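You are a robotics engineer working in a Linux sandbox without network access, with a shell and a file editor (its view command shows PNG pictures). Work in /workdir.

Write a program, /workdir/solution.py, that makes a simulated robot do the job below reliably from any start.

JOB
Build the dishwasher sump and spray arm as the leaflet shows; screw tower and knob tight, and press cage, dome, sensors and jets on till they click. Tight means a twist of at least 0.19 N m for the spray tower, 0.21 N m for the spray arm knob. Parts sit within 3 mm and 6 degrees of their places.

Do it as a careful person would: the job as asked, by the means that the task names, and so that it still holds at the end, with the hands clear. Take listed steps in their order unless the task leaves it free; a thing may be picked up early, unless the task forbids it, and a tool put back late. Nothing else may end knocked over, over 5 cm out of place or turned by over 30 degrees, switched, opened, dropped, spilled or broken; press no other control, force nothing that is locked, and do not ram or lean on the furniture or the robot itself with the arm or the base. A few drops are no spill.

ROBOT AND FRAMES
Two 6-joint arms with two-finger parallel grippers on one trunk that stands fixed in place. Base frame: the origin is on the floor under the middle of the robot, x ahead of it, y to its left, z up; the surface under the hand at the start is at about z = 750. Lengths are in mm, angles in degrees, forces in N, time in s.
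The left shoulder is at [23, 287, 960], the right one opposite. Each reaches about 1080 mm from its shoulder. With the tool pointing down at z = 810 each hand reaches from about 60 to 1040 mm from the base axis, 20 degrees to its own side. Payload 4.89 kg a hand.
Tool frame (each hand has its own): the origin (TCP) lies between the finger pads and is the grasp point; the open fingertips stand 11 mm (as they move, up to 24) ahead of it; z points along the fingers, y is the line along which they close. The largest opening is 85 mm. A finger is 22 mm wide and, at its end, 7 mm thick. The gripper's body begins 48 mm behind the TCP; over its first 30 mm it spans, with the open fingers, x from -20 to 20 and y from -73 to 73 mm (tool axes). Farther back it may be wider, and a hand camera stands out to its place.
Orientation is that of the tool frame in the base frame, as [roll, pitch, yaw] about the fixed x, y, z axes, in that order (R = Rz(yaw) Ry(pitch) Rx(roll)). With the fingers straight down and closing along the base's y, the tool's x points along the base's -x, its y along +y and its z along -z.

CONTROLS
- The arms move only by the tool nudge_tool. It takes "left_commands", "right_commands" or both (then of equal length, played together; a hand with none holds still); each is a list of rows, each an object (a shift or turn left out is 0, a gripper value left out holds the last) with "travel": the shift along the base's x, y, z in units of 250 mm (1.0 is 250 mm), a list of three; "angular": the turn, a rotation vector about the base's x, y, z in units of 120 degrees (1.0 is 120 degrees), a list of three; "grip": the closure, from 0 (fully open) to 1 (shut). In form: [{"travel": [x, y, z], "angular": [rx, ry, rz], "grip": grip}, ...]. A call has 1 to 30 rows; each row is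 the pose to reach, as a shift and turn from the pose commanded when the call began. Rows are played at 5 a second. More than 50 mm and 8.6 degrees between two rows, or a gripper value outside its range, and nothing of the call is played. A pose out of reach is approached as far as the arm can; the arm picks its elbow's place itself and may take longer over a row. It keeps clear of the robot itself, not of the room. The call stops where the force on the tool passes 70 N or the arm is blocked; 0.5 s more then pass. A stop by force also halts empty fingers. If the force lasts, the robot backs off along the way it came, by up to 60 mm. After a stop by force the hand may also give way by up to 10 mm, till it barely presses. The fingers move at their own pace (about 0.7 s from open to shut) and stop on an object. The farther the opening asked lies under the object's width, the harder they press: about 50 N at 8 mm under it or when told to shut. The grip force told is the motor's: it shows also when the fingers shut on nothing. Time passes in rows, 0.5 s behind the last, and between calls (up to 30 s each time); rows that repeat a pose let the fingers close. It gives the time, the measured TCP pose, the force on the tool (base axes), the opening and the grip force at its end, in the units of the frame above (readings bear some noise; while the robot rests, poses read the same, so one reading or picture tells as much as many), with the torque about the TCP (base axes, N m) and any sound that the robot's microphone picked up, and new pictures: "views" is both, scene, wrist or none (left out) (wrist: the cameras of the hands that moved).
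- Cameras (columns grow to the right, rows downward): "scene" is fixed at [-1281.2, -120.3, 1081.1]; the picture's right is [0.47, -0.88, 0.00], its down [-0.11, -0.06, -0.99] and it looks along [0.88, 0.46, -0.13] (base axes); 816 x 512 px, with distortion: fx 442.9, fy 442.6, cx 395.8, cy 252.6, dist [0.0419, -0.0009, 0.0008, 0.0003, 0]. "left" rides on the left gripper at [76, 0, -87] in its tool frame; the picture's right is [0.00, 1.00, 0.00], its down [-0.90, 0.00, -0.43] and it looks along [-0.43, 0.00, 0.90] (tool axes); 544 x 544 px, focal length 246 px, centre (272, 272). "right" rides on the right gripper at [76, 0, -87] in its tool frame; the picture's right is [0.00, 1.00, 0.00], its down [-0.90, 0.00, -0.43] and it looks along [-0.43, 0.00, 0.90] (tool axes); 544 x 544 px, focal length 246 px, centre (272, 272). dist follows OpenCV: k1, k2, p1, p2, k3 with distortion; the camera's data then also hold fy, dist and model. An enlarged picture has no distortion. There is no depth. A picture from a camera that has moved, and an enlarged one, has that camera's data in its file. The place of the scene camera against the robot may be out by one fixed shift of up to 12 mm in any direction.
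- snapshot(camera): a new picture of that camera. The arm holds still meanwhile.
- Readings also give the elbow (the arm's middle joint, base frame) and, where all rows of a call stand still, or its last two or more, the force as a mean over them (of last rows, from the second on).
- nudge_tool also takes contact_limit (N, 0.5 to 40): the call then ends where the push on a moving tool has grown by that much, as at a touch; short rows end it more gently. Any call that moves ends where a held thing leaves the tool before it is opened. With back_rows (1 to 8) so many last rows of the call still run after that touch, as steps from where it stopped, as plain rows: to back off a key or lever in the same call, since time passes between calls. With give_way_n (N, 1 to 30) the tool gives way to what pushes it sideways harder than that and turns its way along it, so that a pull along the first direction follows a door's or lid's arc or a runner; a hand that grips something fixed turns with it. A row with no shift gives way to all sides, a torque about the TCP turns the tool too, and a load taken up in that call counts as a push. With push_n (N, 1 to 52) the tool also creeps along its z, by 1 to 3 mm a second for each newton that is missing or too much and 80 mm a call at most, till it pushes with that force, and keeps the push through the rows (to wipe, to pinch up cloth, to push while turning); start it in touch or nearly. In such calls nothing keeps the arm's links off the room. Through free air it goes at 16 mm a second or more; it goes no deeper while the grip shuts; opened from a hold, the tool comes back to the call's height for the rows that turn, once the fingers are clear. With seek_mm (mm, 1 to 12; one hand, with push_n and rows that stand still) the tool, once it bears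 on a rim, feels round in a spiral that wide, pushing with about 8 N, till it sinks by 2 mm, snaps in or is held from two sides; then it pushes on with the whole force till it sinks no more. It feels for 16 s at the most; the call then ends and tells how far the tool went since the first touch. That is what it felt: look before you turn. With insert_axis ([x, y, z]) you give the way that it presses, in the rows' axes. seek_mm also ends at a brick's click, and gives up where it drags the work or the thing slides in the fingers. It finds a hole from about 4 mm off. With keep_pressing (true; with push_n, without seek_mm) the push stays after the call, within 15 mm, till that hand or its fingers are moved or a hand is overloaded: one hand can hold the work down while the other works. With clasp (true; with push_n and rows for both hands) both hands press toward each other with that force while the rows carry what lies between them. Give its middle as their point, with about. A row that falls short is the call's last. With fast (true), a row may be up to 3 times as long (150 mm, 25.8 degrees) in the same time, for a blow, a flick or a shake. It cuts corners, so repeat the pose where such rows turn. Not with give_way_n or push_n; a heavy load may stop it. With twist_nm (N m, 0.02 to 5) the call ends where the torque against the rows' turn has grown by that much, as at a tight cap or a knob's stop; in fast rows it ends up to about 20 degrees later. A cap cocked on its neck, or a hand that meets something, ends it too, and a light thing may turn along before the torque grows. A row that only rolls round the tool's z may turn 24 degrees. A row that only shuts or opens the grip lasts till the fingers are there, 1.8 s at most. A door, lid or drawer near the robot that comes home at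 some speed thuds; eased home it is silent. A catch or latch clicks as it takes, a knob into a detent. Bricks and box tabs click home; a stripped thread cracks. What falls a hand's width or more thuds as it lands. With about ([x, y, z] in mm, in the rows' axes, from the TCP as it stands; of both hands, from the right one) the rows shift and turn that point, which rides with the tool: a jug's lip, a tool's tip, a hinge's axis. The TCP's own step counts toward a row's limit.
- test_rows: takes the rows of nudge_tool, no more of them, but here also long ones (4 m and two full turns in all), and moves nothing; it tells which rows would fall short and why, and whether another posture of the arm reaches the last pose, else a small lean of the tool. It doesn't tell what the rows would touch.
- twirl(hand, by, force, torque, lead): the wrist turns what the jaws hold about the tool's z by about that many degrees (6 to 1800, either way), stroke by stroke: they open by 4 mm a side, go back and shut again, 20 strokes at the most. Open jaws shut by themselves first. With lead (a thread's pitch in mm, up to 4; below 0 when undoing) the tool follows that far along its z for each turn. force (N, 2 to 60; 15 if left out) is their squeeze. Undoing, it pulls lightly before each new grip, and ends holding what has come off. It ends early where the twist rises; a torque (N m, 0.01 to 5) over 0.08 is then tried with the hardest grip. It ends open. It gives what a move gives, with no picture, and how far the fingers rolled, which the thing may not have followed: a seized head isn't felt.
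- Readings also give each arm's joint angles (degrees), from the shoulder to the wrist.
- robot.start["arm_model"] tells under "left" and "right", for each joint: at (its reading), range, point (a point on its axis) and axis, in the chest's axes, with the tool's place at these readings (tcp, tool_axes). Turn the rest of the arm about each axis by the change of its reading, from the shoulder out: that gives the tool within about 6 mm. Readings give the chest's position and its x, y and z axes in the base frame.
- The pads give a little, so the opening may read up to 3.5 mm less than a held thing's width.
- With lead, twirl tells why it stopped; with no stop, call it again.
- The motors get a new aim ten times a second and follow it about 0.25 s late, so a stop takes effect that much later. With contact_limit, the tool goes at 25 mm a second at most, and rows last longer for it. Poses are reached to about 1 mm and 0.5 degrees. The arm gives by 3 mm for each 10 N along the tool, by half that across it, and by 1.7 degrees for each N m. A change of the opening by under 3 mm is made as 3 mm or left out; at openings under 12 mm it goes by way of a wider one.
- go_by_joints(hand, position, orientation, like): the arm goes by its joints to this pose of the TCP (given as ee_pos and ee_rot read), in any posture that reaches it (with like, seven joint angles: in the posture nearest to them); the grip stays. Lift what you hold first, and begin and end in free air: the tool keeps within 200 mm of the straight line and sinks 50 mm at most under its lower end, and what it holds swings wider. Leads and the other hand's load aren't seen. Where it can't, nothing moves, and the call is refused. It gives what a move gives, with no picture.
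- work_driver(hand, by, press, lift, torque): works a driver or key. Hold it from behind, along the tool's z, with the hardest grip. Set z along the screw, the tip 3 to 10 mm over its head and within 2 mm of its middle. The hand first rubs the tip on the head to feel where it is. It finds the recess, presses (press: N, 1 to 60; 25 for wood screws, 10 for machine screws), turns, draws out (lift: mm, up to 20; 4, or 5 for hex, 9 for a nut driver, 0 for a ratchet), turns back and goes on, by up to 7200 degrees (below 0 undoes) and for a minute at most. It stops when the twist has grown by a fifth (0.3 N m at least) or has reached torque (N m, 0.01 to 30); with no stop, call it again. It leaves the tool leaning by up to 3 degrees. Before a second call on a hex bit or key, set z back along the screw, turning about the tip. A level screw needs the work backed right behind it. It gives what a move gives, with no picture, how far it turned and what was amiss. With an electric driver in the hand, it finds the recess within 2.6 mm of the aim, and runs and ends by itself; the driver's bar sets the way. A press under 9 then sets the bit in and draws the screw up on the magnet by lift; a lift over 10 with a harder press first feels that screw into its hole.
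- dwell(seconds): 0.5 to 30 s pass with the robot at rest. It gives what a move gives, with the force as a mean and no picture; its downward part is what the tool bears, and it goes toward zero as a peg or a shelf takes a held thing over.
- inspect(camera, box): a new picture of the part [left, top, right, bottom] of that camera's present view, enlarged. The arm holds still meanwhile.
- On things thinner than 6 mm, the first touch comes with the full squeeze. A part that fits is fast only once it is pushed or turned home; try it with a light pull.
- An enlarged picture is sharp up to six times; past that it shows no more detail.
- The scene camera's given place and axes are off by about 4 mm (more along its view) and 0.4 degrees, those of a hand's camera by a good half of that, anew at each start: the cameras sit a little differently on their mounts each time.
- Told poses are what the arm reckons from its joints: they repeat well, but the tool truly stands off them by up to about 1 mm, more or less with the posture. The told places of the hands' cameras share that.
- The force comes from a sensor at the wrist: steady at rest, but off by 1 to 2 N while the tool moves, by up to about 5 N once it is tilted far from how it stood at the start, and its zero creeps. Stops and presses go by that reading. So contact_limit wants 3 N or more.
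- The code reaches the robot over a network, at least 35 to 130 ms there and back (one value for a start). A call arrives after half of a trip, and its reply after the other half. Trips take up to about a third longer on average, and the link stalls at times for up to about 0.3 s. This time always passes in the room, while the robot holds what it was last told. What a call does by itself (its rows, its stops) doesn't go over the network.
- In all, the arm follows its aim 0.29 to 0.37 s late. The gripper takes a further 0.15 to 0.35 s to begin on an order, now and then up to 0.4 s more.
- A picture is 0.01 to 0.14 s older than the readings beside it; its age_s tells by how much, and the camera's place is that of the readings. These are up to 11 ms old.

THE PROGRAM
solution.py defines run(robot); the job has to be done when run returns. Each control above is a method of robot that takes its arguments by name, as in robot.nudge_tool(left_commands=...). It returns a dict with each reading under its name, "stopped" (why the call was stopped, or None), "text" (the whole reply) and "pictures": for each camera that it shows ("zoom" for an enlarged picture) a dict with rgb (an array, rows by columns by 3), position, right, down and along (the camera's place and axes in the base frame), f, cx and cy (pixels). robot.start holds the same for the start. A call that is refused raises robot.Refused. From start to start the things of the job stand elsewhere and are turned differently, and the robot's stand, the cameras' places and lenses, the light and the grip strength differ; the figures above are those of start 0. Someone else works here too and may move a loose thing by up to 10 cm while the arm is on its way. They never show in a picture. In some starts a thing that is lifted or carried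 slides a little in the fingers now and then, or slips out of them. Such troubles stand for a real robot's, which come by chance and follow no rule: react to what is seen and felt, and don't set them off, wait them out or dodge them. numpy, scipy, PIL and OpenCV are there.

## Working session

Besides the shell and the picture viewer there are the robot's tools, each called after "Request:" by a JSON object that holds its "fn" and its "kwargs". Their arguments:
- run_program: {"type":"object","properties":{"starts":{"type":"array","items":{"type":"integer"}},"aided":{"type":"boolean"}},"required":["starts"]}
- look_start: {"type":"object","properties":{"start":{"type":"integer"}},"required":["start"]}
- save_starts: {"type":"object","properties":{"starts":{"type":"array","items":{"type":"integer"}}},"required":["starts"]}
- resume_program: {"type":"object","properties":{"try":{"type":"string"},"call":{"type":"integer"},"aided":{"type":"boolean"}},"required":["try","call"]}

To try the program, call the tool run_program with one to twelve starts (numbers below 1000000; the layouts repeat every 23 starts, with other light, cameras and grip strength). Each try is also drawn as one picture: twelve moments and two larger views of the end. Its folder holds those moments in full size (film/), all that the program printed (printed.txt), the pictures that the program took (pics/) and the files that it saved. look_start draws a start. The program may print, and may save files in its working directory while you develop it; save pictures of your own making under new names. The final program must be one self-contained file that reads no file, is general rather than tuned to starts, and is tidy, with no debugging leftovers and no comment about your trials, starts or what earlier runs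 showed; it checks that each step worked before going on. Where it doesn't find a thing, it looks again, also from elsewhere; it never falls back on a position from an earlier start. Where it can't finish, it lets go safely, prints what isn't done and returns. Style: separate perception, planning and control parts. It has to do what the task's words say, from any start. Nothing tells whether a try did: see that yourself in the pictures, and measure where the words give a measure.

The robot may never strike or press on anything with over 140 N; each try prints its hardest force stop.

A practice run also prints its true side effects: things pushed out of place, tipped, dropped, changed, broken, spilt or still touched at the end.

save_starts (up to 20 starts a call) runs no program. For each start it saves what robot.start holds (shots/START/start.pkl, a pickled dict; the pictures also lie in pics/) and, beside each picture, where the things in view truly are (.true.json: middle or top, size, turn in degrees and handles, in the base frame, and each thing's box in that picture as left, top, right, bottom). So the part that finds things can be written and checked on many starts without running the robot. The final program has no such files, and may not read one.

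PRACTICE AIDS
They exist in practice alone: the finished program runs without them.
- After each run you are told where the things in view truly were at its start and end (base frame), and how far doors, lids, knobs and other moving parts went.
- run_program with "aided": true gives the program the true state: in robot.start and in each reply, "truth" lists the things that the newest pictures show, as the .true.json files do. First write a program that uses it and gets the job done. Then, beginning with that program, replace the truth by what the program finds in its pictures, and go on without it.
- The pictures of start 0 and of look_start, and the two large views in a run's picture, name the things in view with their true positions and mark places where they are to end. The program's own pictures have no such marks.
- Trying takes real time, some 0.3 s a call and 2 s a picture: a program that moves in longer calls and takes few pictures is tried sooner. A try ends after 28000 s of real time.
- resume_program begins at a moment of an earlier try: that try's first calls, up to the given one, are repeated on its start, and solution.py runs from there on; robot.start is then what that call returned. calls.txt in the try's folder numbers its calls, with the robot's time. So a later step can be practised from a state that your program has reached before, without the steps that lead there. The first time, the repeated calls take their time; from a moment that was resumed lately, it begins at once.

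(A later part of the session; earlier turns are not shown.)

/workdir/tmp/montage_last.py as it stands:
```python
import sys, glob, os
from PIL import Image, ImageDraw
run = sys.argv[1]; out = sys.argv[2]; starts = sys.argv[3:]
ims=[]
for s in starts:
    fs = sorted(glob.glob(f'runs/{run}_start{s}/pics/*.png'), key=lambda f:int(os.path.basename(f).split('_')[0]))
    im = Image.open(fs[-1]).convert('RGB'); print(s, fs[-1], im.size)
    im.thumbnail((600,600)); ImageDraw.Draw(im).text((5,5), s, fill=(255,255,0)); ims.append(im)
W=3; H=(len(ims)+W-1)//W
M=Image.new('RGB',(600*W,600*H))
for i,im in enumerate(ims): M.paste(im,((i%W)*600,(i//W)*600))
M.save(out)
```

View /workdir/tmp/last041a.png

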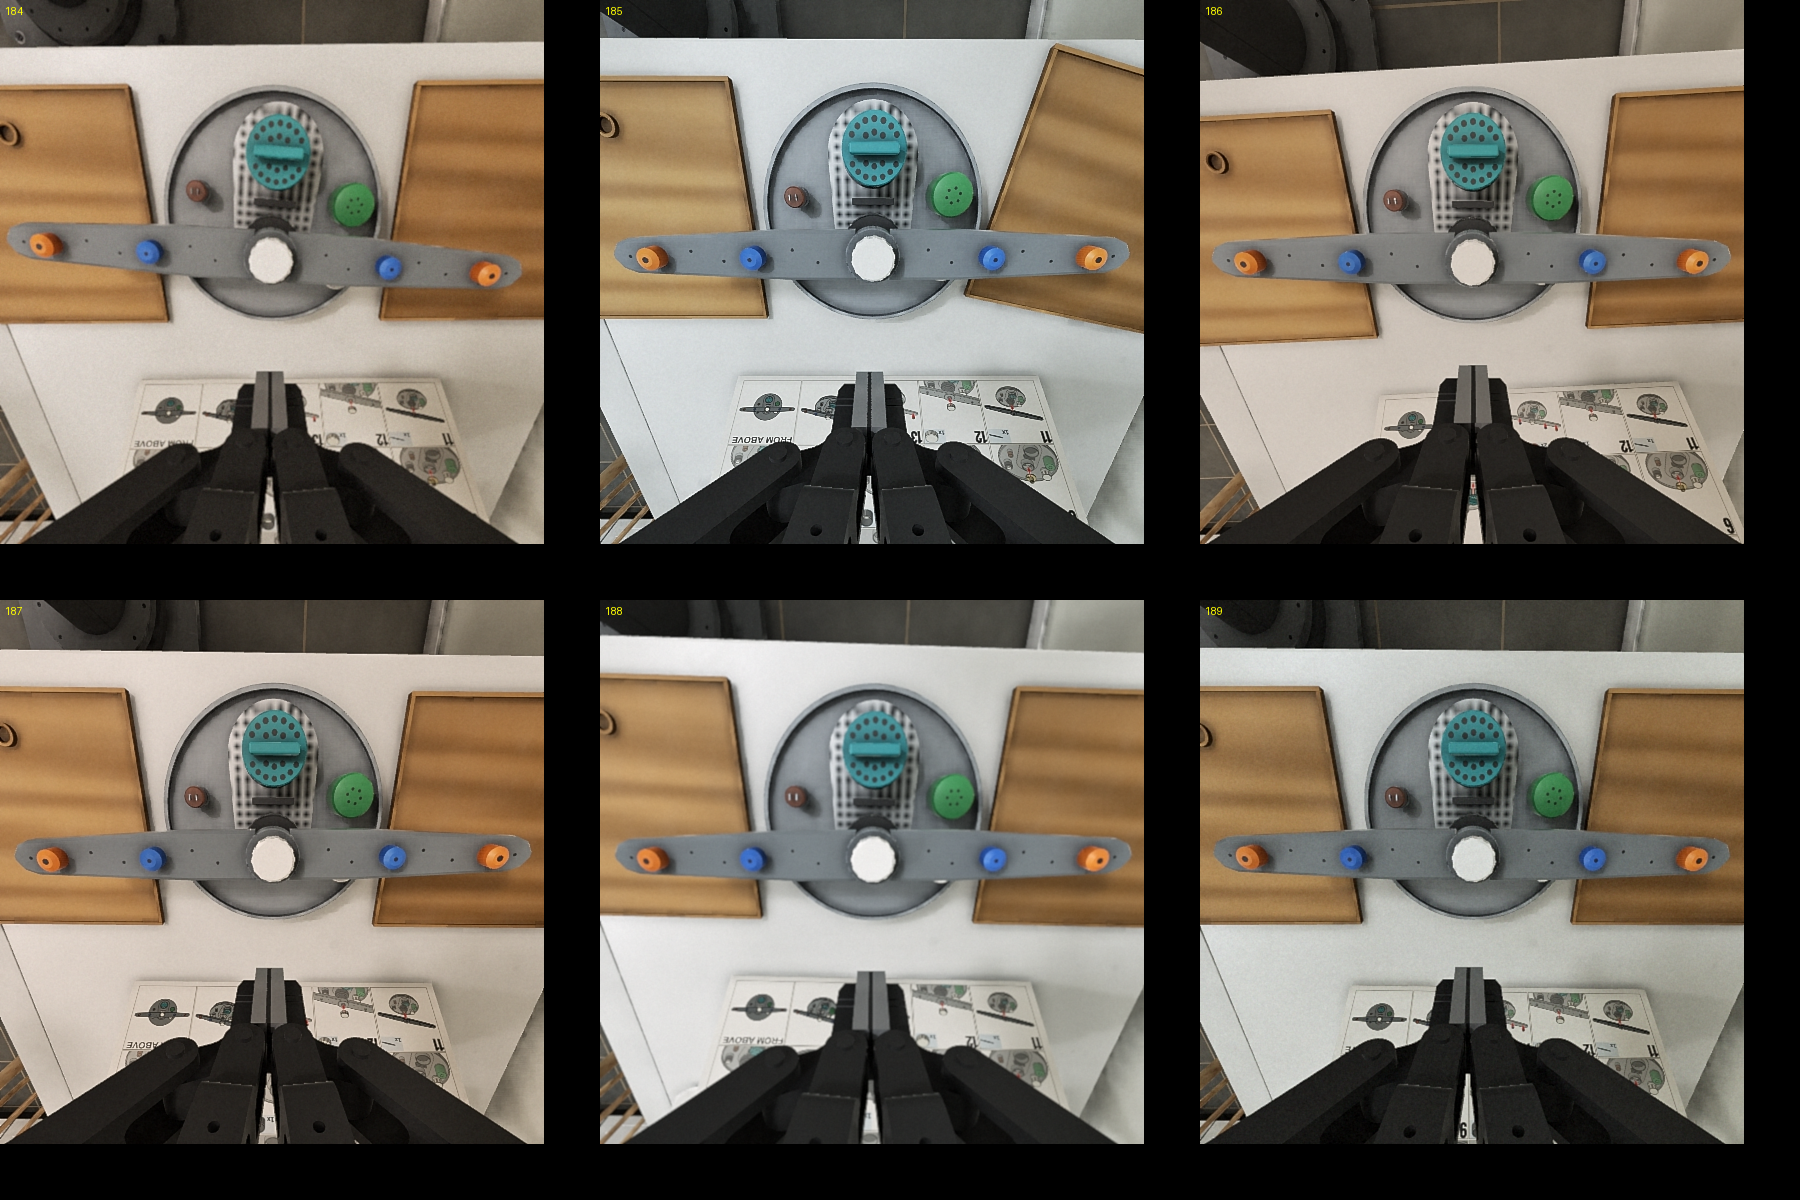

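View /workdir/tmp/last041b.png

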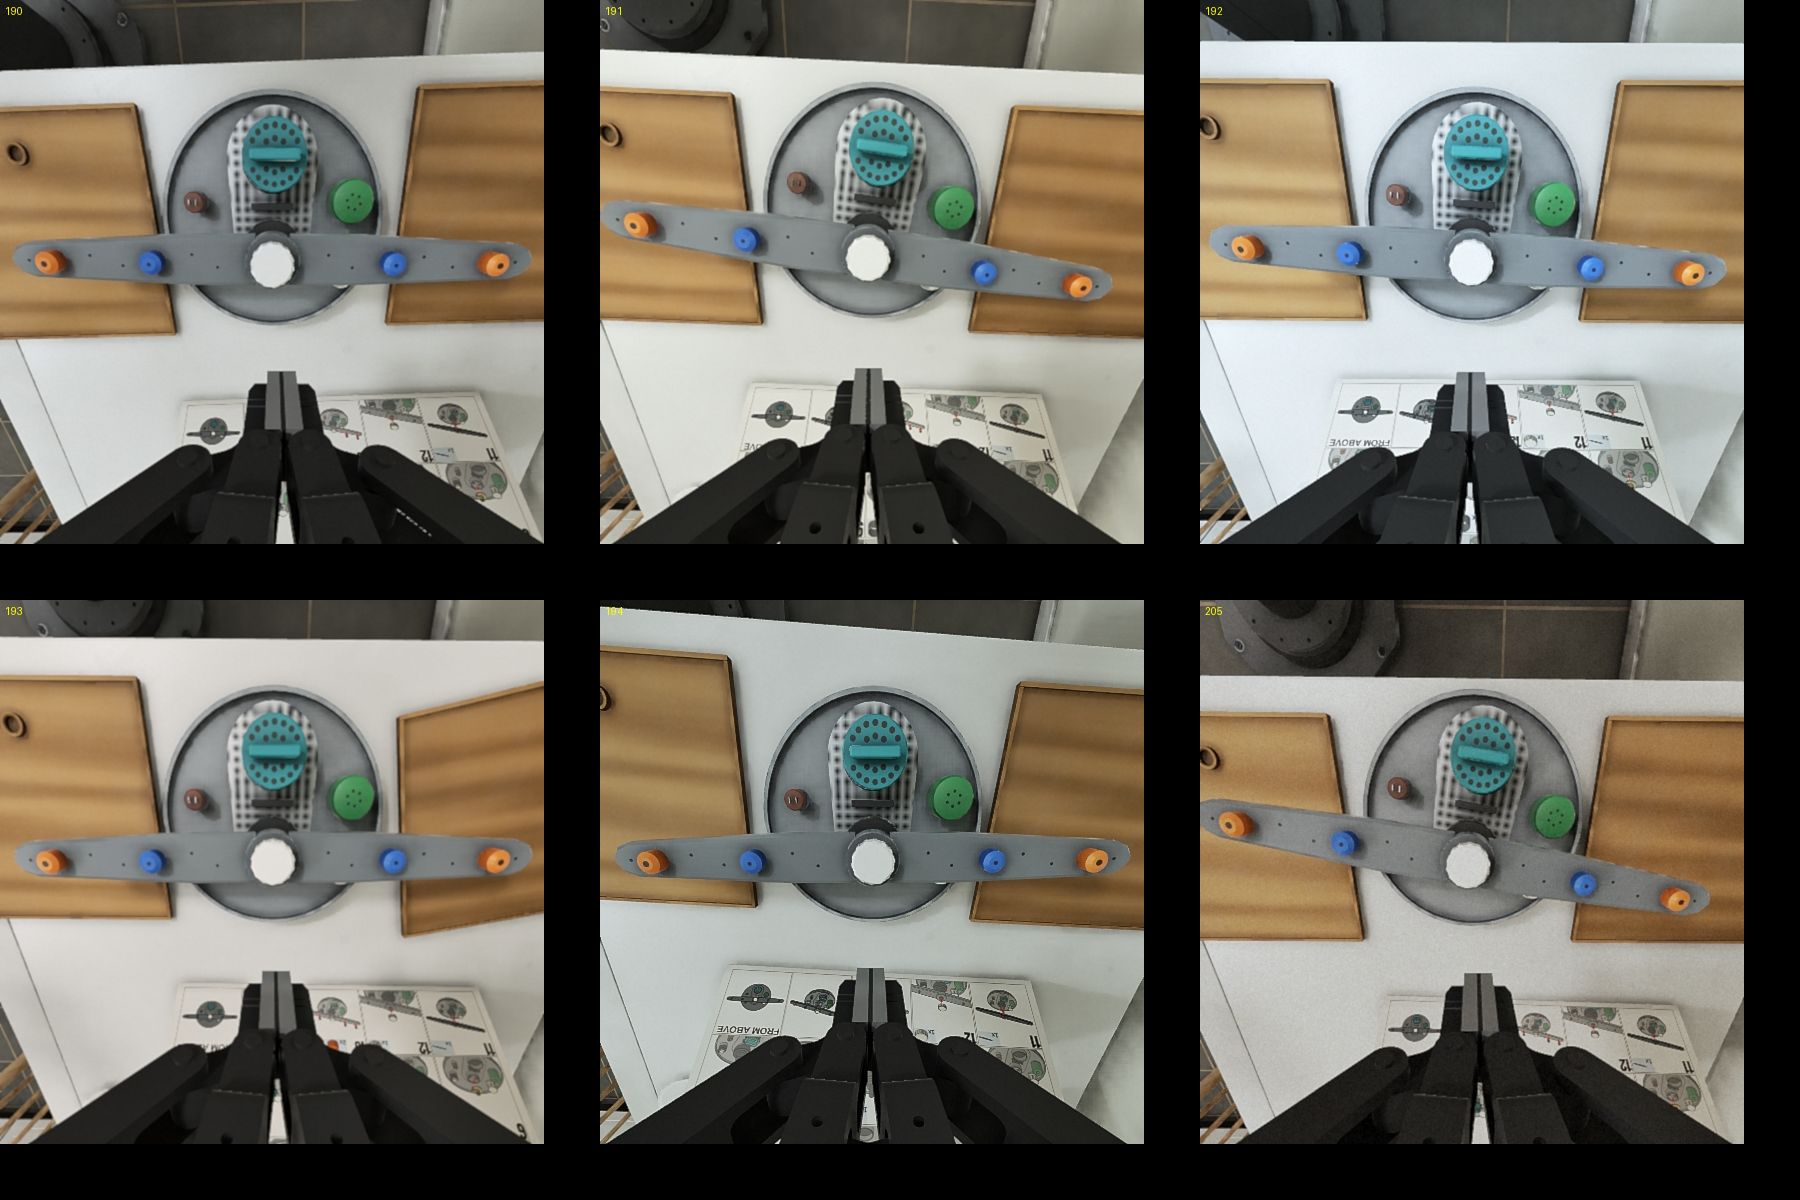

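Request:
{"fn": "run_program", "kwargs": {"starts": [195,196,197,198,199,200,201,202,203,204,206], "aided": false}}

```text
start 195: the program ran to its end; ended at 1622 s after 846 calls; force stops 0; side effects: none; picture: runs/042_start195/film.png
truly, at the start (base frame, mm): sump housing middle [623.0, 117.0, 784.0], turned -138.0 degrees; check ball middle [942.0, 300.0, 767.0], turned -147.0 degrees; overfill float middle [842.0, 411.0, 768.0], turned 112.0 degrees; sump screen middle [840.0, 257.0, 765.0], turned -45.0 degrees; diverter disc middle [312.0, -47.0, 769.0], turned 117.0 degrees; fine filter middle [481.0, -113.0, 775.0], turned -135.0 degrees; coarse filter middle [377.0, -152.0, 782.0], turned 151.0 degrees; arm bearing ring middle [457.0, -24.0, 762.0], turned -135.0 degrees; lower spray arm middle [728.0, 4.0, 761.0], turned -135.0 degrees; ball cage middle [793.0, 392.0, 770.0], turned -137.0 degrees; float dome middle [699.0, 334.0, 775.0], turned -41.0 degrees; turbidity sensor middle [409.0, 59.0, 773.0], turned 127.0 degrees; heat sensor middle [373.0, 13.0, 767.0], turned -63.0 degrees; spray tower middle [502.0, -50.0, 778.0], turned -152.0 degrees; spray arm knob middle [399.0, -82.0, 766.0], turned -135.0 degrees; blue spray jet middle [763.0, 330.0, 765.0], turned -38.0 degrees
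truly, at the end (base frame, mm): sump housing middle [622.0, 117.0, 784.0], turned -138.0 degrees; check ball middle [699.0, 132.0, 803.0], turned 162.0 degrees; overfill float middle [660.0, 179.0, 807.0], turned 52.0 degrees; sump screen middle [610.0, 130.0, 793.0], turned -138.0 degrees; coarse filter middle [585.0, 159.0, 814.0], turned -138.0 degrees; lower spray arm middle [637.0, 100.0, 861.0], turned -138.0 degrees; ball cage middle [700.0, 132.0, 806.0], turned -137.0 degrees; float dome middle [660.0, 180.0, 808.0], turned -70.0 degrees; turbidity sensor middle [598.0, 41.0, 804.0], turned 41.0 degrees; heat sensor middle [555.0, 83.0, 800.0], turned 44.0 degrees; spray tower middle [637.0, 100.0, 838.0], turned -133.0 degrees; spray arm knob middle [637.0, 100.0, 877.0], turned -28.0 degrees; blue spray jet middle [707.0, 163.0, 872.0], turned 53.0 degrees; blue spray jet middle [566.0, 36.0, 872.0], turned -122.0 degrees; orange spray jet middle [767.0, 217.0, 873.0], turned 112.0 degrees; orange spray jet middle [507.0, -17.0, 872.0], turned -148.0 degrees
All parts are fitted.

start 196: the program ran to its end; ended at 1614 s after 855 calls; force stops 0; side effects: none; picture: runs/042_start196/film.png
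truly, at the start (base frame, mm): sump housing middle [572.0, 28.0, 784.0], turned -135.0 degrees; check ball middle [699.0, 177.0, 767.0], turned 102.0 degrees; overfill float middle [690.0, 235.0, 768.0], turned -135.0 degrees; sump screen middle [805.0, 151.0, 765.0], turned -45.0 degrees; diverter disc middle [371.0, -78.0, 768.0], turned 111.0 degrees; fine filter middle [424.0, -217.0, 775.0], turned -32.0 degrees; coarse filter middle [294.0, -208.0, 782.0], turned 66.0 degrees; arm bearing ring middle [421.0, -130.0, 762.0], turned -135.0 degrees; lower spray arm middle [693.0, -102.0, 761.0], turned -135.0 degrees; ball cage middle [733.0, 277.0, 770.0], turned -135.0 degrees; float dome middle [646.0, 191.0, 775.0], turned -135.0 degrees; turbidity sensor middle [309.0, -108.0, 773.0], turned -142.0 degrees; heat sensor middle [395.0, -355.0, 759.0], turned -75.0 degrees; spray tower middle [503.0, -161.0, 797.0], turned -135.0 degrees; spray arm knob middle [363.0, -188.0, 766.0], turned -135.0 degrees; blue spray jet middle [905.0, 213.0, 765.0], turned 173.0 degrees
truly, at the end (base frame, mm): sump housing middle [575.0, 29.0, 784.0], turned -141.0 degrees; check ball middle [651.0, 43.0, 803.0], turned 98.0 degrees; overfill float middle [614.0, 91.0, 807.0], turned -140.0 degrees; sump screen middle [562.0, 44.0, 793.0], turned -140.0 degrees; diverter disc middle [589.0, 13.0, 811.0], turned -139.0 degrees; fine filter middle [540.0, 73.0, 803.0], turned -38.0 degrees; coarse filter middle [540.0, 73.0, 814.0], turned -141.0 degrees; arm bearing ring middle [588.0, 12.0, 847.0], turned -164.0 degrees; lower spray arm middle [589.0, 13.0, 861.0], turned 41.0 degrees; ball cage middle [653.0, 42.0, 806.0], turned -141.0 degrees; float dome middle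 [615.0, 91.0, 808.0], turned -155.0 degrees; turbidity sensor middle [547.0, -45.0, 804.0], turned -140.0 degrees; heat sensor middle [506.0, -1.0, 800.0], turned 38.0 degrees; spray tower middle [589.0, 12.0, 838.0], turned 83.0 degrees; spray arm knob middle [589.0, 12.0, 877.0], turned -36.0 degrees; blue spray jet middle [660.0, 75.0, 873.0], turned 168.0 degrees
All parts are fitted.

start 197: the program ran to its end; ended at 1651 s after 836 calls; force stops 0; side effects: none; picture: runs/042_start197/film.png
truly, at the start (base frame, mm): sump housing middle [614.0, 111.0, 784.0], turned -136.0 degrees; check ball middle [817.0, 441.0, 767.0], turned -139.0 degrees; overfill float middle [726.0, 341.0, 768.0], turned -135.0 degrees; sump screen middle [840.0, 257.0, 765.0], turned -45.0 degrees; diverter disc middle [320.0, -65.0, 769.0], turned -135.0 degrees; fine filter middle [481.0, -113.0, 775.0], turned -135.0 degrees; coarse filter middle [423.0, -171.0, 782.0], turned -135.0 degrees; arm bearing ring middle [457.0, -24.0, 762.0], turned -135.0 degrees; lower spray arm middle [722.0, 1.0, 761.0], turned -136.0 degrees; ball cage middle [768.0, 383.0, 770.0], turned -135.0 degrees; float dome middle [682.0, 297.0, 775.0], turned -135.0 degrees; turbidity sensor middle [430.0, 51.0, 773.0], turned -135.0 degrees; heat sensor middle [409.0, 12.0, 767.0], turned 174.0 degrees; spray tower middle [539.0, -55.0, 797.0], turned -135.0 degrees; spray arm knob middle [395.0, -62.0, 766.0], turned -69.0 degrees; blue spray jet middle [841.0, 374.0, 765.0], turned -135.0 degrees
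truly, at the end (base frame, mm): sump housing middle [615.0, 112.0, 784.0], turned -140.0 degrees; overfill float middle [654.0, 173.0, 807.0], turned -139.0 degrees; sump screen middle [602.0, 126.0, 793.0], turned -140.0 degrees; fine filter middle [579.0, 155.0, 803.0], turned -138.0 degrees; coarse filter middle [578.0, 155.0, 814.0], turned 41.0 degrees; arm bearing ring middle [629.0, 95.0, 847.0], turned -164.0 degrees; lower spray arm middle [629.0, 95.0, 861.0], turned -139.0 degrees; ball cage middle [693.0, 125.0, 806.0], turned -139.0 degrees; float dome middle [655.0, 174.0, 808.0], turned -154.0 degrees; turbidity sensor middle [588.0, 38.0, 804.0], turned -140.0 degrees; heat sensor middle [546.0, 82.0, 800.0], turned 39.0 degrees; spray tower middle [629.0, 95.0, 838.0], turned 89.0 degrees; spray arm knob middle [629.0, 95.0, 877.0], turned 40.0 degrees; blue spray jet middle [557.0, 33.0, 872.0], turned 132.0 degrees; blue spray jet middle [701.0, 157.0, 872.0], turned -115.0 degrees; orange spray jet middle [497.0, -19.0, 872.0], turned 132.0 degrees
All parts are fitted.

start 198: the program ran to its end; ended at 1660 s after 851 calls; force stops 0; side effects: none; picture: runs/042_start198/film.png
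truly, at the start (base frame, mm): sump housing middle [637.0, 99.0, 784.0], turned -133.0 degrees; check ball middle [846.0, 310.0, 767.0], turned 106.0 degrees; overfill float middle [761.0, 305.0, 768.0], turned -135.0 degrees; sump screen middle [875.0, 222.0, 765.0], turned -45.0 degrees; diverter disc middle [341.0, -116.0, 769.0], turned 0.0 degrees; fine filter middle [516.0, -149.0, 775.0], turned -135.0 degrees; coarse filter middle [458.0, -207.0, 782.0], turned -135.0 degrees; arm bearing ring middle [492.0, -60.0, 762.0], turned -135.0 degrees; lower spray arm middle [764.0, -31.0, 761.0], turned -135.0 degrees; ball cage middle [803.0, 348.0, 770.0], turned -135.0 degrees; float dome middle [717.0, 261.0, 775.0], turned -135.0 degrees; turbidity sensor middle [349.0, -14.0, 765.0], turned 64.0 degrees; heat sensor middle [410.0, -74.0, 767.0], turned -112.0 degrees; spray tower middle [574.0, -91.0, 797.0], turned -135.0 degrees; spray arm knob middle [414.0, -154.0, 766.0], turned 137.0 degrees; blue spray jet middle [872.0, 363.0, 765.0], turned -152.0 degrees
truly, at the end (base frame, mm): sump housing middle [640.0, 101.0, 784.0], turned -140.0 degrees; check ball middle [716.0, 115.0, 803.0], turned 102.0 degrees; overfill float middle [678.0, 163.0, 807.0], turned -142.0 degrees; sump screen middle [627.0, 115.0, 793.0], turned -139.0 degrees; fine filter middle [603.0, 142.0, 803.0], turned -140.0 degrees; coarse filter middle [603.0, 142.0, 814.0], turned -138.0 degrees; arm bearing ring middle [654.0, 84.0, 847.0], turned -167.0 degrees; lower spray arm middle [654.0, 83.0, 861.0], turned 41.0 degrees; ball cage middle [717.0, 114.0, 806.0], turned -142.0 degrees; float dome middle [679.0, 163.0, 808.0], turned -143.0 degrees; turbidity sensor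 middle [614.0, 26.0, 804.0], turned 40.0 degrees; heat sensor middle [572.0, 69.0, 800.0], turned -139.0 degrees; spray tower middle [654.0, 84.0, 838.0], turned 81.0 degrees; spray arm knob middle [654.0, 84.0, 877.0], turned -123.0 degrees; blue spray jet middle [726.0, 145.0, 873.0], turned -114.0 degrees; blue spray jet middle [582.0, 21.0, 873.0], turned 127.0 degrees
All parts are fitted.

start 199: the program ran to its end; ended at 1624 s after 832 calls; force stops 0; side effects: none; picture: runs/042_start199/film.png
truly, at the start (base frame, mm): sump housing middle [649.0, 154.0, 784.0], turned -135.0 degrees; check ball middle [843.0, 458.0, 767.0], turned -135.0 degrees; overfill float middle [761.0, 376.0, 768.0], turned -135.0 degrees; sump screen middle [875.0, 293.0, 765.0], turned -45.0 degrees; diverter disc middle [332.0, -28.0, 769.0], turned -166.0 degrees; fine filter middle [516.0, -78.0, 775.0], turned -135.0 degrees; coarse filter middle [458.0, -136.0, 782.0], turned -135.0 degrees; arm bearing ring middle [414.0, 1.0, 762.0], turned 18.0 degrees; lower spray arm middle [764.0, 39.0, 761.0], turned -135.0 degrees; ball cage middle [815.0, 427.0, 770.0], turned 133.0 degrees; float dome middle [717.0, 332.0, 775.0], turned -135.0 degrees; turbidity sensor middle [465.0, 86.0, 773.0], turned -135.0 degrees; heat sensor middle [435.0, 49.0, 767.0], turned -165.0 degrees; spray tower middle [574.0, -20.0, 797.0], turned -135.0 degrees; spray arm knob middle [457.0, -40.0, 766.0], turned -122.0 degrees; blue spray jet middle [914.0, 409.0, 765.0], turned 172.0 degrees
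truly, at the end (base frame, mm): sump housing middle [651.0, 155.0, 784.0], turned -139.0 degrees; check ball middle [727.0, 170.0, 803.0], turned 163.0 degrees; overfill float middle [688.0, 217.0, 807.0], turned -138.0 degrees; sump screen middle [639.0, 169.0, 793.0], turned -138.0 degrees; coarse filter middle [614.0, 196.0, 814.0], turned -138.0 degrees; arm bearing ring middle [665.0, 138.0, 847.0], turned -12.0 degrees; lower spray arm middle [665.0, 138.0, 861.0], turned -138.0 degrees; ball cage middle [728.0, 170.0, 806.0], turned 159.0 degrees; float dome middle [689.0, 217.0, 808.0], turned -169.0 degrees; turbidity sensor middle [626.0, 80.0, 804.0], turned -139.0 degrees; heat sensor middle [583.0, 122.0, 800.0], turned 41.0 degrees; spray tower middle [665.0, 138.0, 838.0], turned 90.0 degrees; spray arm knob middle [665.0, 138.0, 877.0], turned -16.0 degrees; blue spray jet middle [594.0, 75.0, 873.0], turned -11.0 degrees; blue spray jet middle [736.0, 201.0, 873.0], turned 135.0 degrees; orange spray jet middle [796.0, 254.0, 873.0], turned 98.0 degrees
turbidity sensor: it has moved; looking again
All parts are fitted.

start 200: the program ran to its end; ended at 1847 s after 931 calls; force stops 0; side effects: none; picture: runs/042_start200/film.png
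truly, at the start (base frame, mm): sump housing middle [574.0, 87.0, 784.0], turned -134.0 degrees; check ball middle [773.0, 411.0, 767.0], turned -55.0 degrees; overfill float middle [685.0, 321.0, 768.0], turned 85.0 degrees; sump screen middle [805.0, 222.0, 765.0], turned -45.0 degrees; diverter disc middle [311.0, -71.0, 768.0], turned -124.0 degrees; fine filter middle [439.0, -143.0, 775.0], turned -136.0 degrees; coarse filter middle [378.0, -214.0, 782.0], turned -177.0 degrees; arm bearing ring middle [417.0, -53.0, 762.0], turned -136.0 degrees; lower spray arm middle [727.0, 2.0, 761.0], turned -135.0 degrees; ball cage middle [733.0, 348.0, 770.0], turned -135.0 degrees; float dome middle [646.0, 261.0, 775.0], turned -135.0 degrees; turbidity sensor middle [347.0, 4.0, 773.0], turned 172.0 degrees; spray tower middle [498.0, -86.0, 797.0], turned -136.0 degrees; spray arm knob middle [381.0, -88.0, 766.0], turned -134.0 degrees; blue spray jet middle [813.0, 329.0, 765.0], turned 17.0 degrees; blue spray jet middle [715.0, 276.0, 765.0], turned 32.0 degrees
truly, at the end (base frame, mm): sump housing middle [575.0, 88.0, 784.0], turned -137.0 degrees; overfill float middle [611.0, 151.0, 807.0], turned 82.0 degrees; sump screen middle [562.0, 101.0, 793.0], turned -137.0 degrees; coarse filter middle [537.0, 127.0, 814.0], turned -137.0 degrees; arm bearing ring middle [590.0, 71.0, 847.0], turned 149.0 degrees; lower spray arm middle [590.0, 72.0, 861.0], turned 43.0 degrees; ball cage middle [652.0, 104.0, 806.0], turned -138.0 degrees; float dome middle [611.0, 151.0, 808.0], turned -170.0 degrees; turbidity sensor middle [552.0, 12.0, 804.0], turned -137.0 degrees; heat sensor middle [508.0, 54.0, 800.0], turned -135.0 degrees; spray tower middle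 [590.0, 72.0, 838.0], turned 66.0 degrees; spray arm knob middle [590.0, 72.0, 877.0], turned -29.0 degrees; blue spray jet middle [521.0, 7.0, 873.0], turned -75.0 degrees; blue spray jet middle [659.0, 137.0, 873.0], turned 120.0 degrees; orange spray jet middle [717.0, 192.0, 873.0], turned 49.0 degrees; orange spray jet middle [462.0, -48.0, 873.0], turned -159.0 degrees
diverter disc: it slipped out of the fingers; looking again
fine filter: it has not gone home; looking again
making room for the orange jet: it slipped out of the fingers; looking again
All parts are fitted.

start 201: the program ran to its end; ended at 1868 s after 916 calls; force stops 0; side effects: none; picture: runs/042_start201/film.png
truly, at the start (base frame, mm): sump housing middle [684.0, -14.0, 784.0], turned -132.0 degrees; check ball middle [878.0, 281.0, 767.0], turned -135.0 degrees; overfill float middle [796.0, 199.0, 768.0], turned -135.0 degrees; sump screen middle [911.0, 116.0, 765.0], turned -45.0 degrees; diverter disc middle [390.0, -207.0, 769.0], turned -135.0 degrees; fine filter middle [551.0, -255.0, 775.0], turned -135.0 degrees; coarse filter middle [493.0, -313.0, 782.0], turned -135.0 degrees; arm bearing ring middle [456.0, -179.0, 762.0], turned -127.0 degrees; lower spray arm middle [799.0, -137.0, 761.0], turned -135.0 degrees; ball cage middle [839.0, 242.0, 770.0], turned -135.0 degrees; float dome middle [752.0, 155.0, 775.0], turned -135.0 degrees; turbidity sensor middle [472.0, -111.0, 773.0], turned -176.0 degrees; heat sensor middle [331.0, -183.0, 759.0], turned 120.0 degrees; spray tower middle [609.0, -197.0, 797.0], turned -135.0 degrees; spray arm knob middle [439.0, -248.0, 766.0], turned -60.0 degrees; blue spray jet middle [928.0,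 242.0, 765.0], turned 118.0 degrees
truly, at the end (base frame, mm): sump housing middle [684.0, -15.0, 784.0], turned -133.0 degrees; check ball middle [760.0, 8.0, 803.0], turned 105.0 degrees; overfill float middle [715.0, 52.0, 807.0], turned -135.0 degrees; sump screen middle [670.0, -1.0, 793.0], turned -132.0 degrees; diverter disc middle [700.0, -29.0, 811.0], turned -133.0 degrees; fine filter middle [643.0, 24.0, 803.0], turned -135.0 degrees; coarse filter middle [644.0, 25.0, 814.0], turned -133.0 degrees; arm bearing ring middle [699.0, -29.0, 847.0], turned -159.0 degrees; lower spray arm middle [700.0, -29.0, 861.0], turned 48.0 degrees; ball cage middle [759.0, 8.0, 806.0], turned -104.0 degrees; float dome middle [715.0, 52.0, 808.0], turned -124.0 degrees; turbidity sensor middle [667.0, -92.0, 804.0], turned -132.0 degrees; heat sensor middle [620.0, -54.0, 800.0], turned 45.0 degrees; spray tower middle [700.0, -29.0, 838.0], turned 75.0 degrees; spray arm knob middle [700.0, -29.0, 877.0], turned 33.0 degrees; blue spray jet middle [637.0, -100.0, 872.0], turned -48.0 degrees
dome: it has moved; looking again
heat sensor: it slipped out of the fingers; looking again
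diverter disc: it slipped out of the fingers; looking again
All parts are fitted.

start 202: the program ran to its end; ended at 1675 s after 851 calls; force stops 0; side effects: none; picture: runs/042_start202/film.png
truly, at the start (base frame, mm): sump housing middle [587.0, 89.0, 784.0], turned -135.0 degrees; check ball middle [854.0, 317.0, 767.0], turned -49.0 degrees; overfill float middle [690.0, 305.0, 768.0], turned -135.0 degrees; sump screen middle [805.0, 222.0, 765.0], turned -45.0 degrees; diverter disc middle [282.0, -107.0, 769.0], turned -96.0 degrees; fine filter middle [455.0, -151.0, 775.0], turned -167.0 degrees; coarse filter middle [389.0, -199.0, 782.0], turned -137.0 degrees; arm bearing ring middle [412.0, -41.0, 762.0], turned -82.0 degrees; lower spray arm middle [693.0, -31.0, 761.0], turned -135.0 degrees; ball cage middle [733.0, 348.0, 770.0], turned -135.0 degrees; float dome middle [646.0, 261.0, 775.0], turned -135.0 degrees; turbidity sensor middle [403.0, 22.0, 773.0], turned -137.0 degrees; heat sensor middle [299.0, -7.0, 759.0], turned 109.0 degrees; spray tower middle [508.0, -87.0, 797.0], turned -137.0 degrees; spray arm knob middle [384.0, -113.0, 766.0], turned 23.0 degrees; blue spray jet middle [784.0, 356.0, 765.0], turned -8.0 degrees
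truly, at the end (base frame, mm): sump housing middle [587.0, 89.0, 784.0], turned -135.0 degrees; check ball middle [664.0, 107.0, 803.0], turned -124.0 degrees; overfill float middle [621.0, 153.0, 807.0], turned -135.0 degrees; sump screen middle [574.0, 102.0, 793.0], turned -135.0 degrees; fine filter middle [548.0, 128.0, 803.0], turned -167.0 degrees; coarse filter middle [548.0, 129.0, 814.0], turned -135.0 degrees; lower spray arm middle [602.0, 73.0, 861.0], turned 45.0 degrees; ball cage middle [663.0, 108.0, 806.0], turned -105.0 degrees; float dome middle [621.0, 154.0, 808.0], turned 165.0 degrees; turbidity sensor middle [567.0, 12.0, 804.0], turned -134.0 degrees; heat sensor middle [522.0, 52.0, 800.0], turned -135.0 degrees; spray tower middle [603.0, 73.0, 838.0], turned 89.0 degrees; spray arm knob middle [603.0, 73.0, 877.0], turned 126.0 degrees; blue spray jet middle [669.0, 140.0, 872.0], turned 82.0 degrees; blue spray jet middle [535.0, 6.0, 872.0], turned 135.0 degrees; orange spray jet middle [726.0, 197.0, 872.0], turned -45.0 degrees
dome: it has moved; looking again
All parts are fitted.

start 203: the program ran to its end; ended at 1718 s after 884 calls; force stops 0; side effects: none; picture: runs/042_start203/film.png
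truly, at the start (base frame, mm): sump housing middle [614.0, 48.0, 784.0], turned -135.0 degrees; check ball middle [808.0, 352.0, 767.0], turned -135.0 degrees; overfill float middle [757.0, 247.0, 768.0], turned -27.0 degrees; sump screen middle [840.0, 187.0, 765.0], turned -45.0 degrees; diverter disc middle [339.0, -109.0, 768.0], turned 163.0 degrees; fine filter middle [489.0, -178.0, 775.0], turned 117.0 degrees; coarse filter middle [399.0, -245.0, 782.0], turned -57.0 degrees; arm bearing ring middle [457.0, -95.0, 762.0], turned -135.0 degrees; lower spray arm middle [728.0, -67.0, 761.0], turned -135.0 degrees; ball cage middle [768.0, 312.0, 770.0], turned -135.0 degrees; float dome middle [682.0, 226.0, 775.0], turned -135.0 degrees; turbidity sensor middle [430.0, -20.0, 773.0], turned -135.0 degrees; heat sensor middle [415.0, -59.0, 767.0], turned -5.0 degrees; spray tower middle [539.0, -126.0, 797.0], turned -135.0 degrees; spray arm knob middle [399.0, -153.0, 766.0], turned -135.0 degrees; blue spray jet middle [731.0, 348.0, 757.0], turned 130.0 degrees
truly, at the end (base frame, mm): sump housing middle [616.0, 51.0, 784.0], turned -143.0 degrees; check ball middle [694.0, 61.0, 803.0], turned 173.0 degrees; overfill float middle [658.0, 111.0, 807.0], turned -34.0 degrees; sump screen middle [604.0, 66.0, 793.0], turned -143.0 degrees; fine filter middle [583.0, 96.0, 803.0], turned 109.0 degrees; coarse filter middle [584.0, 97.0, 814.0], turned 37.0 degrees; arm bearing ring middle [629.0, 33.0, 847.0], turned -170.0 degrees; lower spray arm middle [629.0, 33.0, 861.0], turned 36.0 degrees; ball cage middle [694.0, 60.0, 806.0], turned -143.0 degrees; float dome middle [659.0, 110.0, 808.0], turned -174.0 degrees; turbidity sensor middle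 [585.0, -22.0, 804.0], turned -144.0 degrees; heat sensor middle [546.0, 24.0, 800.0], turned 35.0 degrees; spray tower middle [629.0, 33.0, 838.0], turned 79.0 degrees; spray arm knob middle [629.0, 33.0, 877.0], turned -132.0 degrees; blue spray jet middle [553.0, -24.0, 873.0], turned 31.0 degrees; blue spray jet middle [706.0, 89.0, 873.0], turned -155.0 degrees
All parts are fitted.

start 204: the program ran to its end; ended at 1614 s after 845 calls; force stops 0; side effects: none; picture: runs/042_start204/film.png
truly, at the start (base frame, mm): sump housing middle [614.0, 48.0, 784.0], turned -135.0 degrees; check ball middle [830.0, 348.0, 767.0], turned -49.0 degrees; overfill float middle [726.0, 270.0, 768.0], turned -135.0 degrees; sump screen middle [840.0, 187.0, 765.0], turned -45.0 degrees; diverter disc middle [320.0, -136.0, 769.0], turned -135.0 degrees; fine filter middle [481.0, -184.0, 775.0], turned -135.0 degrees; coarse filter middle [423.0, -242.0, 782.0], turned -135.0 degrees; arm bearing ring middle [457.0, -95.0, 762.0], turned -135.0 degrees; lower spray arm middle [747.0, -52.0, 761.0], turned -135.0 degrees; ball cage middle [768.0, 312.0, 770.0], turned -135.0 degrees; float dome middle [682.0, 226.0, 775.0], turned -135.0 degrees; turbidity sensor middle [390.0, -65.0, 773.0], turned -143.0 degrees; heat sensor middle [320.0, -211.0, 763.0], turned -144.0 degrees; spray tower middle [539.0, -126.0, 797.0], turned -135.0 degrees; spray arm knob middle [375.0, -183.0, 766.0], turned -144.0 degrees; blue spray jet middle [731.0, 350.0, 757.0], turned -131.0 degrees
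truly, at the end (base frame, mm): sump housing middle [614.0, 48.0, 784.0], turned -135.0 degrees; check ball middle [690.0, 67.0, 803.0], turned -140.0 degrees; overfill float middle [648.0, 113.0, 807.0], turned -144.0 degrees; sump screen middle [601.0, 61.0, 793.0], turned -135.0 degrees; diverter disc middle [629.0, 32.0, 811.0], turned -135.0 degrees; fine filter middle [575.0, 88.0, 803.0], turned -135.0 degrees; coarse filter middle [574.0, 88.0, 814.0], turned -135.0 degrees; arm bearing ring middle [629.0, 32.0, 847.0], turned -168.0 degrees; lower spray arm middle [629.0, 32.0, 861.0], turned 45.0 degrees; ball cage middle [690.0, 67.0, 806.0], turned -135.0 degrees; float dome middle [648.0, 113.0, 808.0], turned -150.0 degrees; turbidity sensor middle [594.0, -29.0, 804.0], turned -137.0 degrees; heat sensor middle [548.0, 11.0, 800.0], turned 45.0 degrees; spray tower middle [629.0, 32.0, 838.0], turned 89.0 degrees; spray arm knob middle [629.0, 32.0, 877.0], turned -45.0 degrees; blue spray jet middle [562.0, -36.0, 872.0], turned 140.0 degrees
All parts are fitted.

start 206: the program ran to its end; ended at 1647 s after 811 calls; force stops 0; side effects: none; picture: runs/042_start206/film.png
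truly, at the start (base frame, mm): sump housing middle [644.0, -47.0, 784.0], turned -134.0 degrees; check ball middle [847.0, 154.0, 767.0], turned 30.0 degrees; overfill float middle [902.0, 202.0, 768.0], turned 130.0 degrees; sump screen middle [875.0, 81.0, 765.0], turned -45.0 degrees; diverter disc middle [339.0, -240.0, 769.0], turned -176.0 degrees; fine filter middle [519.0, -277.0, 775.0], turned -133.0 degrees; coarse filter middle [431.0, -332.0, 782.0], turned -115.0 degrees; arm bearing ring middle [492.0, -189.0, 762.0], turned -133.0 degrees; lower spray arm middle [764.0, -173.0, 761.0], turned -135.0 degrees; ball cage middle [808.0, 191.0, 770.0], turned -17.0 degrees; float dome middle [736.0, 117.0, 775.0], turned -77.0 degrees; turbidity sensor middle [463.0, -115.0, 773.0], turned -133.0 degrees; heat sensor middle [408.0, -173.0, 770.0], turned -133.0 degrees; spray tower middle [575.0, -217.0, 797.0], turned -133.0 degrees; spray arm knob middle [436.0, -248.0, 766.0], turned -133.0 degrees; blue spray jet middle [874.0, 233.0, 765.0], turned -140.0 degrees
truly, at the end (base frame, mm): sump housing middle [647.0, -46.0, 784.0], turned -142.0 degrees; check ball middle [724.0, -34.0, 803.0], turned 24.0 degrees; overfill float middle [687.0, 15.0, 807.0], turned 78.0 degrees; sump screen middle [635.0, -31.0, 793.0], turned -141.0 degrees; fine filter middle [611.0, -3.0, 803.0], turned -139.0 degrees; coarse filter middle [611.0, -4.0, 814.0], turned 39.0 degrees; lower spray arm middle [660.0, -64.0, 861.0], turned 41.0 degrees; ball cage middle [725.0, -35.0, 806.0], turned -24.0 degrees; float dome middle [688.0, 15.0, 808.0], turned -114.0 degrees; turbidity sensor middle [618.0, -120.0, 804.0], turned -141.0 degrees; heat sensor middle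 [578.0, -75.0, 800.0], turned -139.0 degrees; spray tower middle [660.0, -63.0, 838.0], turned 74.0 degrees; spray arm knob middle [660.0, -63.0, 877.0], turned -42.0 degrees; blue spray jet middle [732.0, -2.0, 873.0], turned -129.0 degrees; blue spray jet middle [588.0, -126.0, 873.0], turned -50.0 degrees; orange spray jet middle [527.0, -178.0, 873.0], turned 76.0 degrees
orange jet: the arm did not get to its goal; looking again
All parts are fitted.
```

```bash
cd /workdir && python3 tmp/montage_last.py 042 tmp/last042a.png 195 196 197 198 199 200; python3 tmp/montage_last.py 042 tmp/last042b.png 201 202 203 204 206; cmp solution.py tmp/final_v1.py && echo same; cmp solution.py runs/042_start195/solution.py && cmp solution.py runs/041_start184/solution.py && echo same_as_runs; for r in 041 042; do for d in runs/${r}_start*; do [ -f $d/printed.txt ] && sed "s|^|$(basename $d): |" $d/printed.txt | grep -v "All parts"; done; done
```

```text
195 runs/042_start195/pics/903_zoom.png (544, 544)
196 runs/042_start196/pics/910_zoom.png (544, 544)
197 runs/042_start197/pics/893_zoom.png (544, 544)
198 runs/042_start198/pics/907_zoom.png (544, 544)
199 runs/042_start199/pics/891_zoom.png (544, 544)
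200 runs/042_start200/pics/989_zoom.png (544, 544)
201 runs/042_start201/pics/973_zoom.png (544, 544)
202 runs/042_start202/pics/907_zoom.png (544, 544)
203 runs/042_start203/pics/940_zoom.png (544, 544)
204 runs/042_start204/pics/900_zoom.png (544, 544)
206 runs/042_start206/pics/867_zoom.png (544, 544)
same
same_as_runs
041_start184: orange jet: it has moved; looking again
041_start184: orange jet: it has moved; looking again
041_start184: orange jet: it had to be pushed clear; looking again
041_start184: orange jet: it has moved; looking again
041_start184: orange jet: it has moved; looking again
041_start184: orange jet: it had to be pushed clear; looking again
041_start184: orange jet: the arm did not get to its goal; looking again
041_start184: blue jet: it has moved; looking again
041_start186: coarse filter: it slipped out of the fingers; looking again
041_start186: coarse filter: the fingers did not close on it as they should; looking again
041_start186: coarse filter: a closer look does not show it; looking again
041_start186: coarse filter: a closer look does not show it; looking again
041_start187: making room for the orange jet: it slipped out of the fingers; looking again
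041_start187: orange jet: it slipped out of the fingers; looking again
041_start188: orange jet: it had to be pushed clear; looking again
041_start189: orange jet: the arm did not get to its goal; looking again
041_start191: heat sensor: it slipped out of the fingers; looking again
041_start191: bearing ring: it slipped out of the fingers; looking again
041_start191: orange jet: the arm did not get to its goal; looking again
041_start191: orange jet: the arm did not get to its goal; looking again
041_start192: knob: it slipped out of the fingers; looking again
041_start193: bearing ring: it has moved; looking again
041_start194: heat sensor: it is not where it was; looking again
041_start205: dome: it slipped out of the fingers; looking again
041_start205: diverter disc: it slipped out of the fingers; looking again
042_start199: turbidity sensor: it has moved; looking again
042_start200: diverter disc: it slipped out of the fingers; looking again
042_start200: fine filter: it has not gone home; looking again
042_start200: making room for the orange jet: it slipped out of the fingers; looking again
042_start201: dome: it has moved; looking again
042_start201: heat sensor: it slipped out of the fingers; looking again
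042_start201: diverter disc: it slipped out of the fingers; looking again
042_start202: dome: it has moved; looking again
042_start206: orange jet: the arm did not get to its goal; looking again
```

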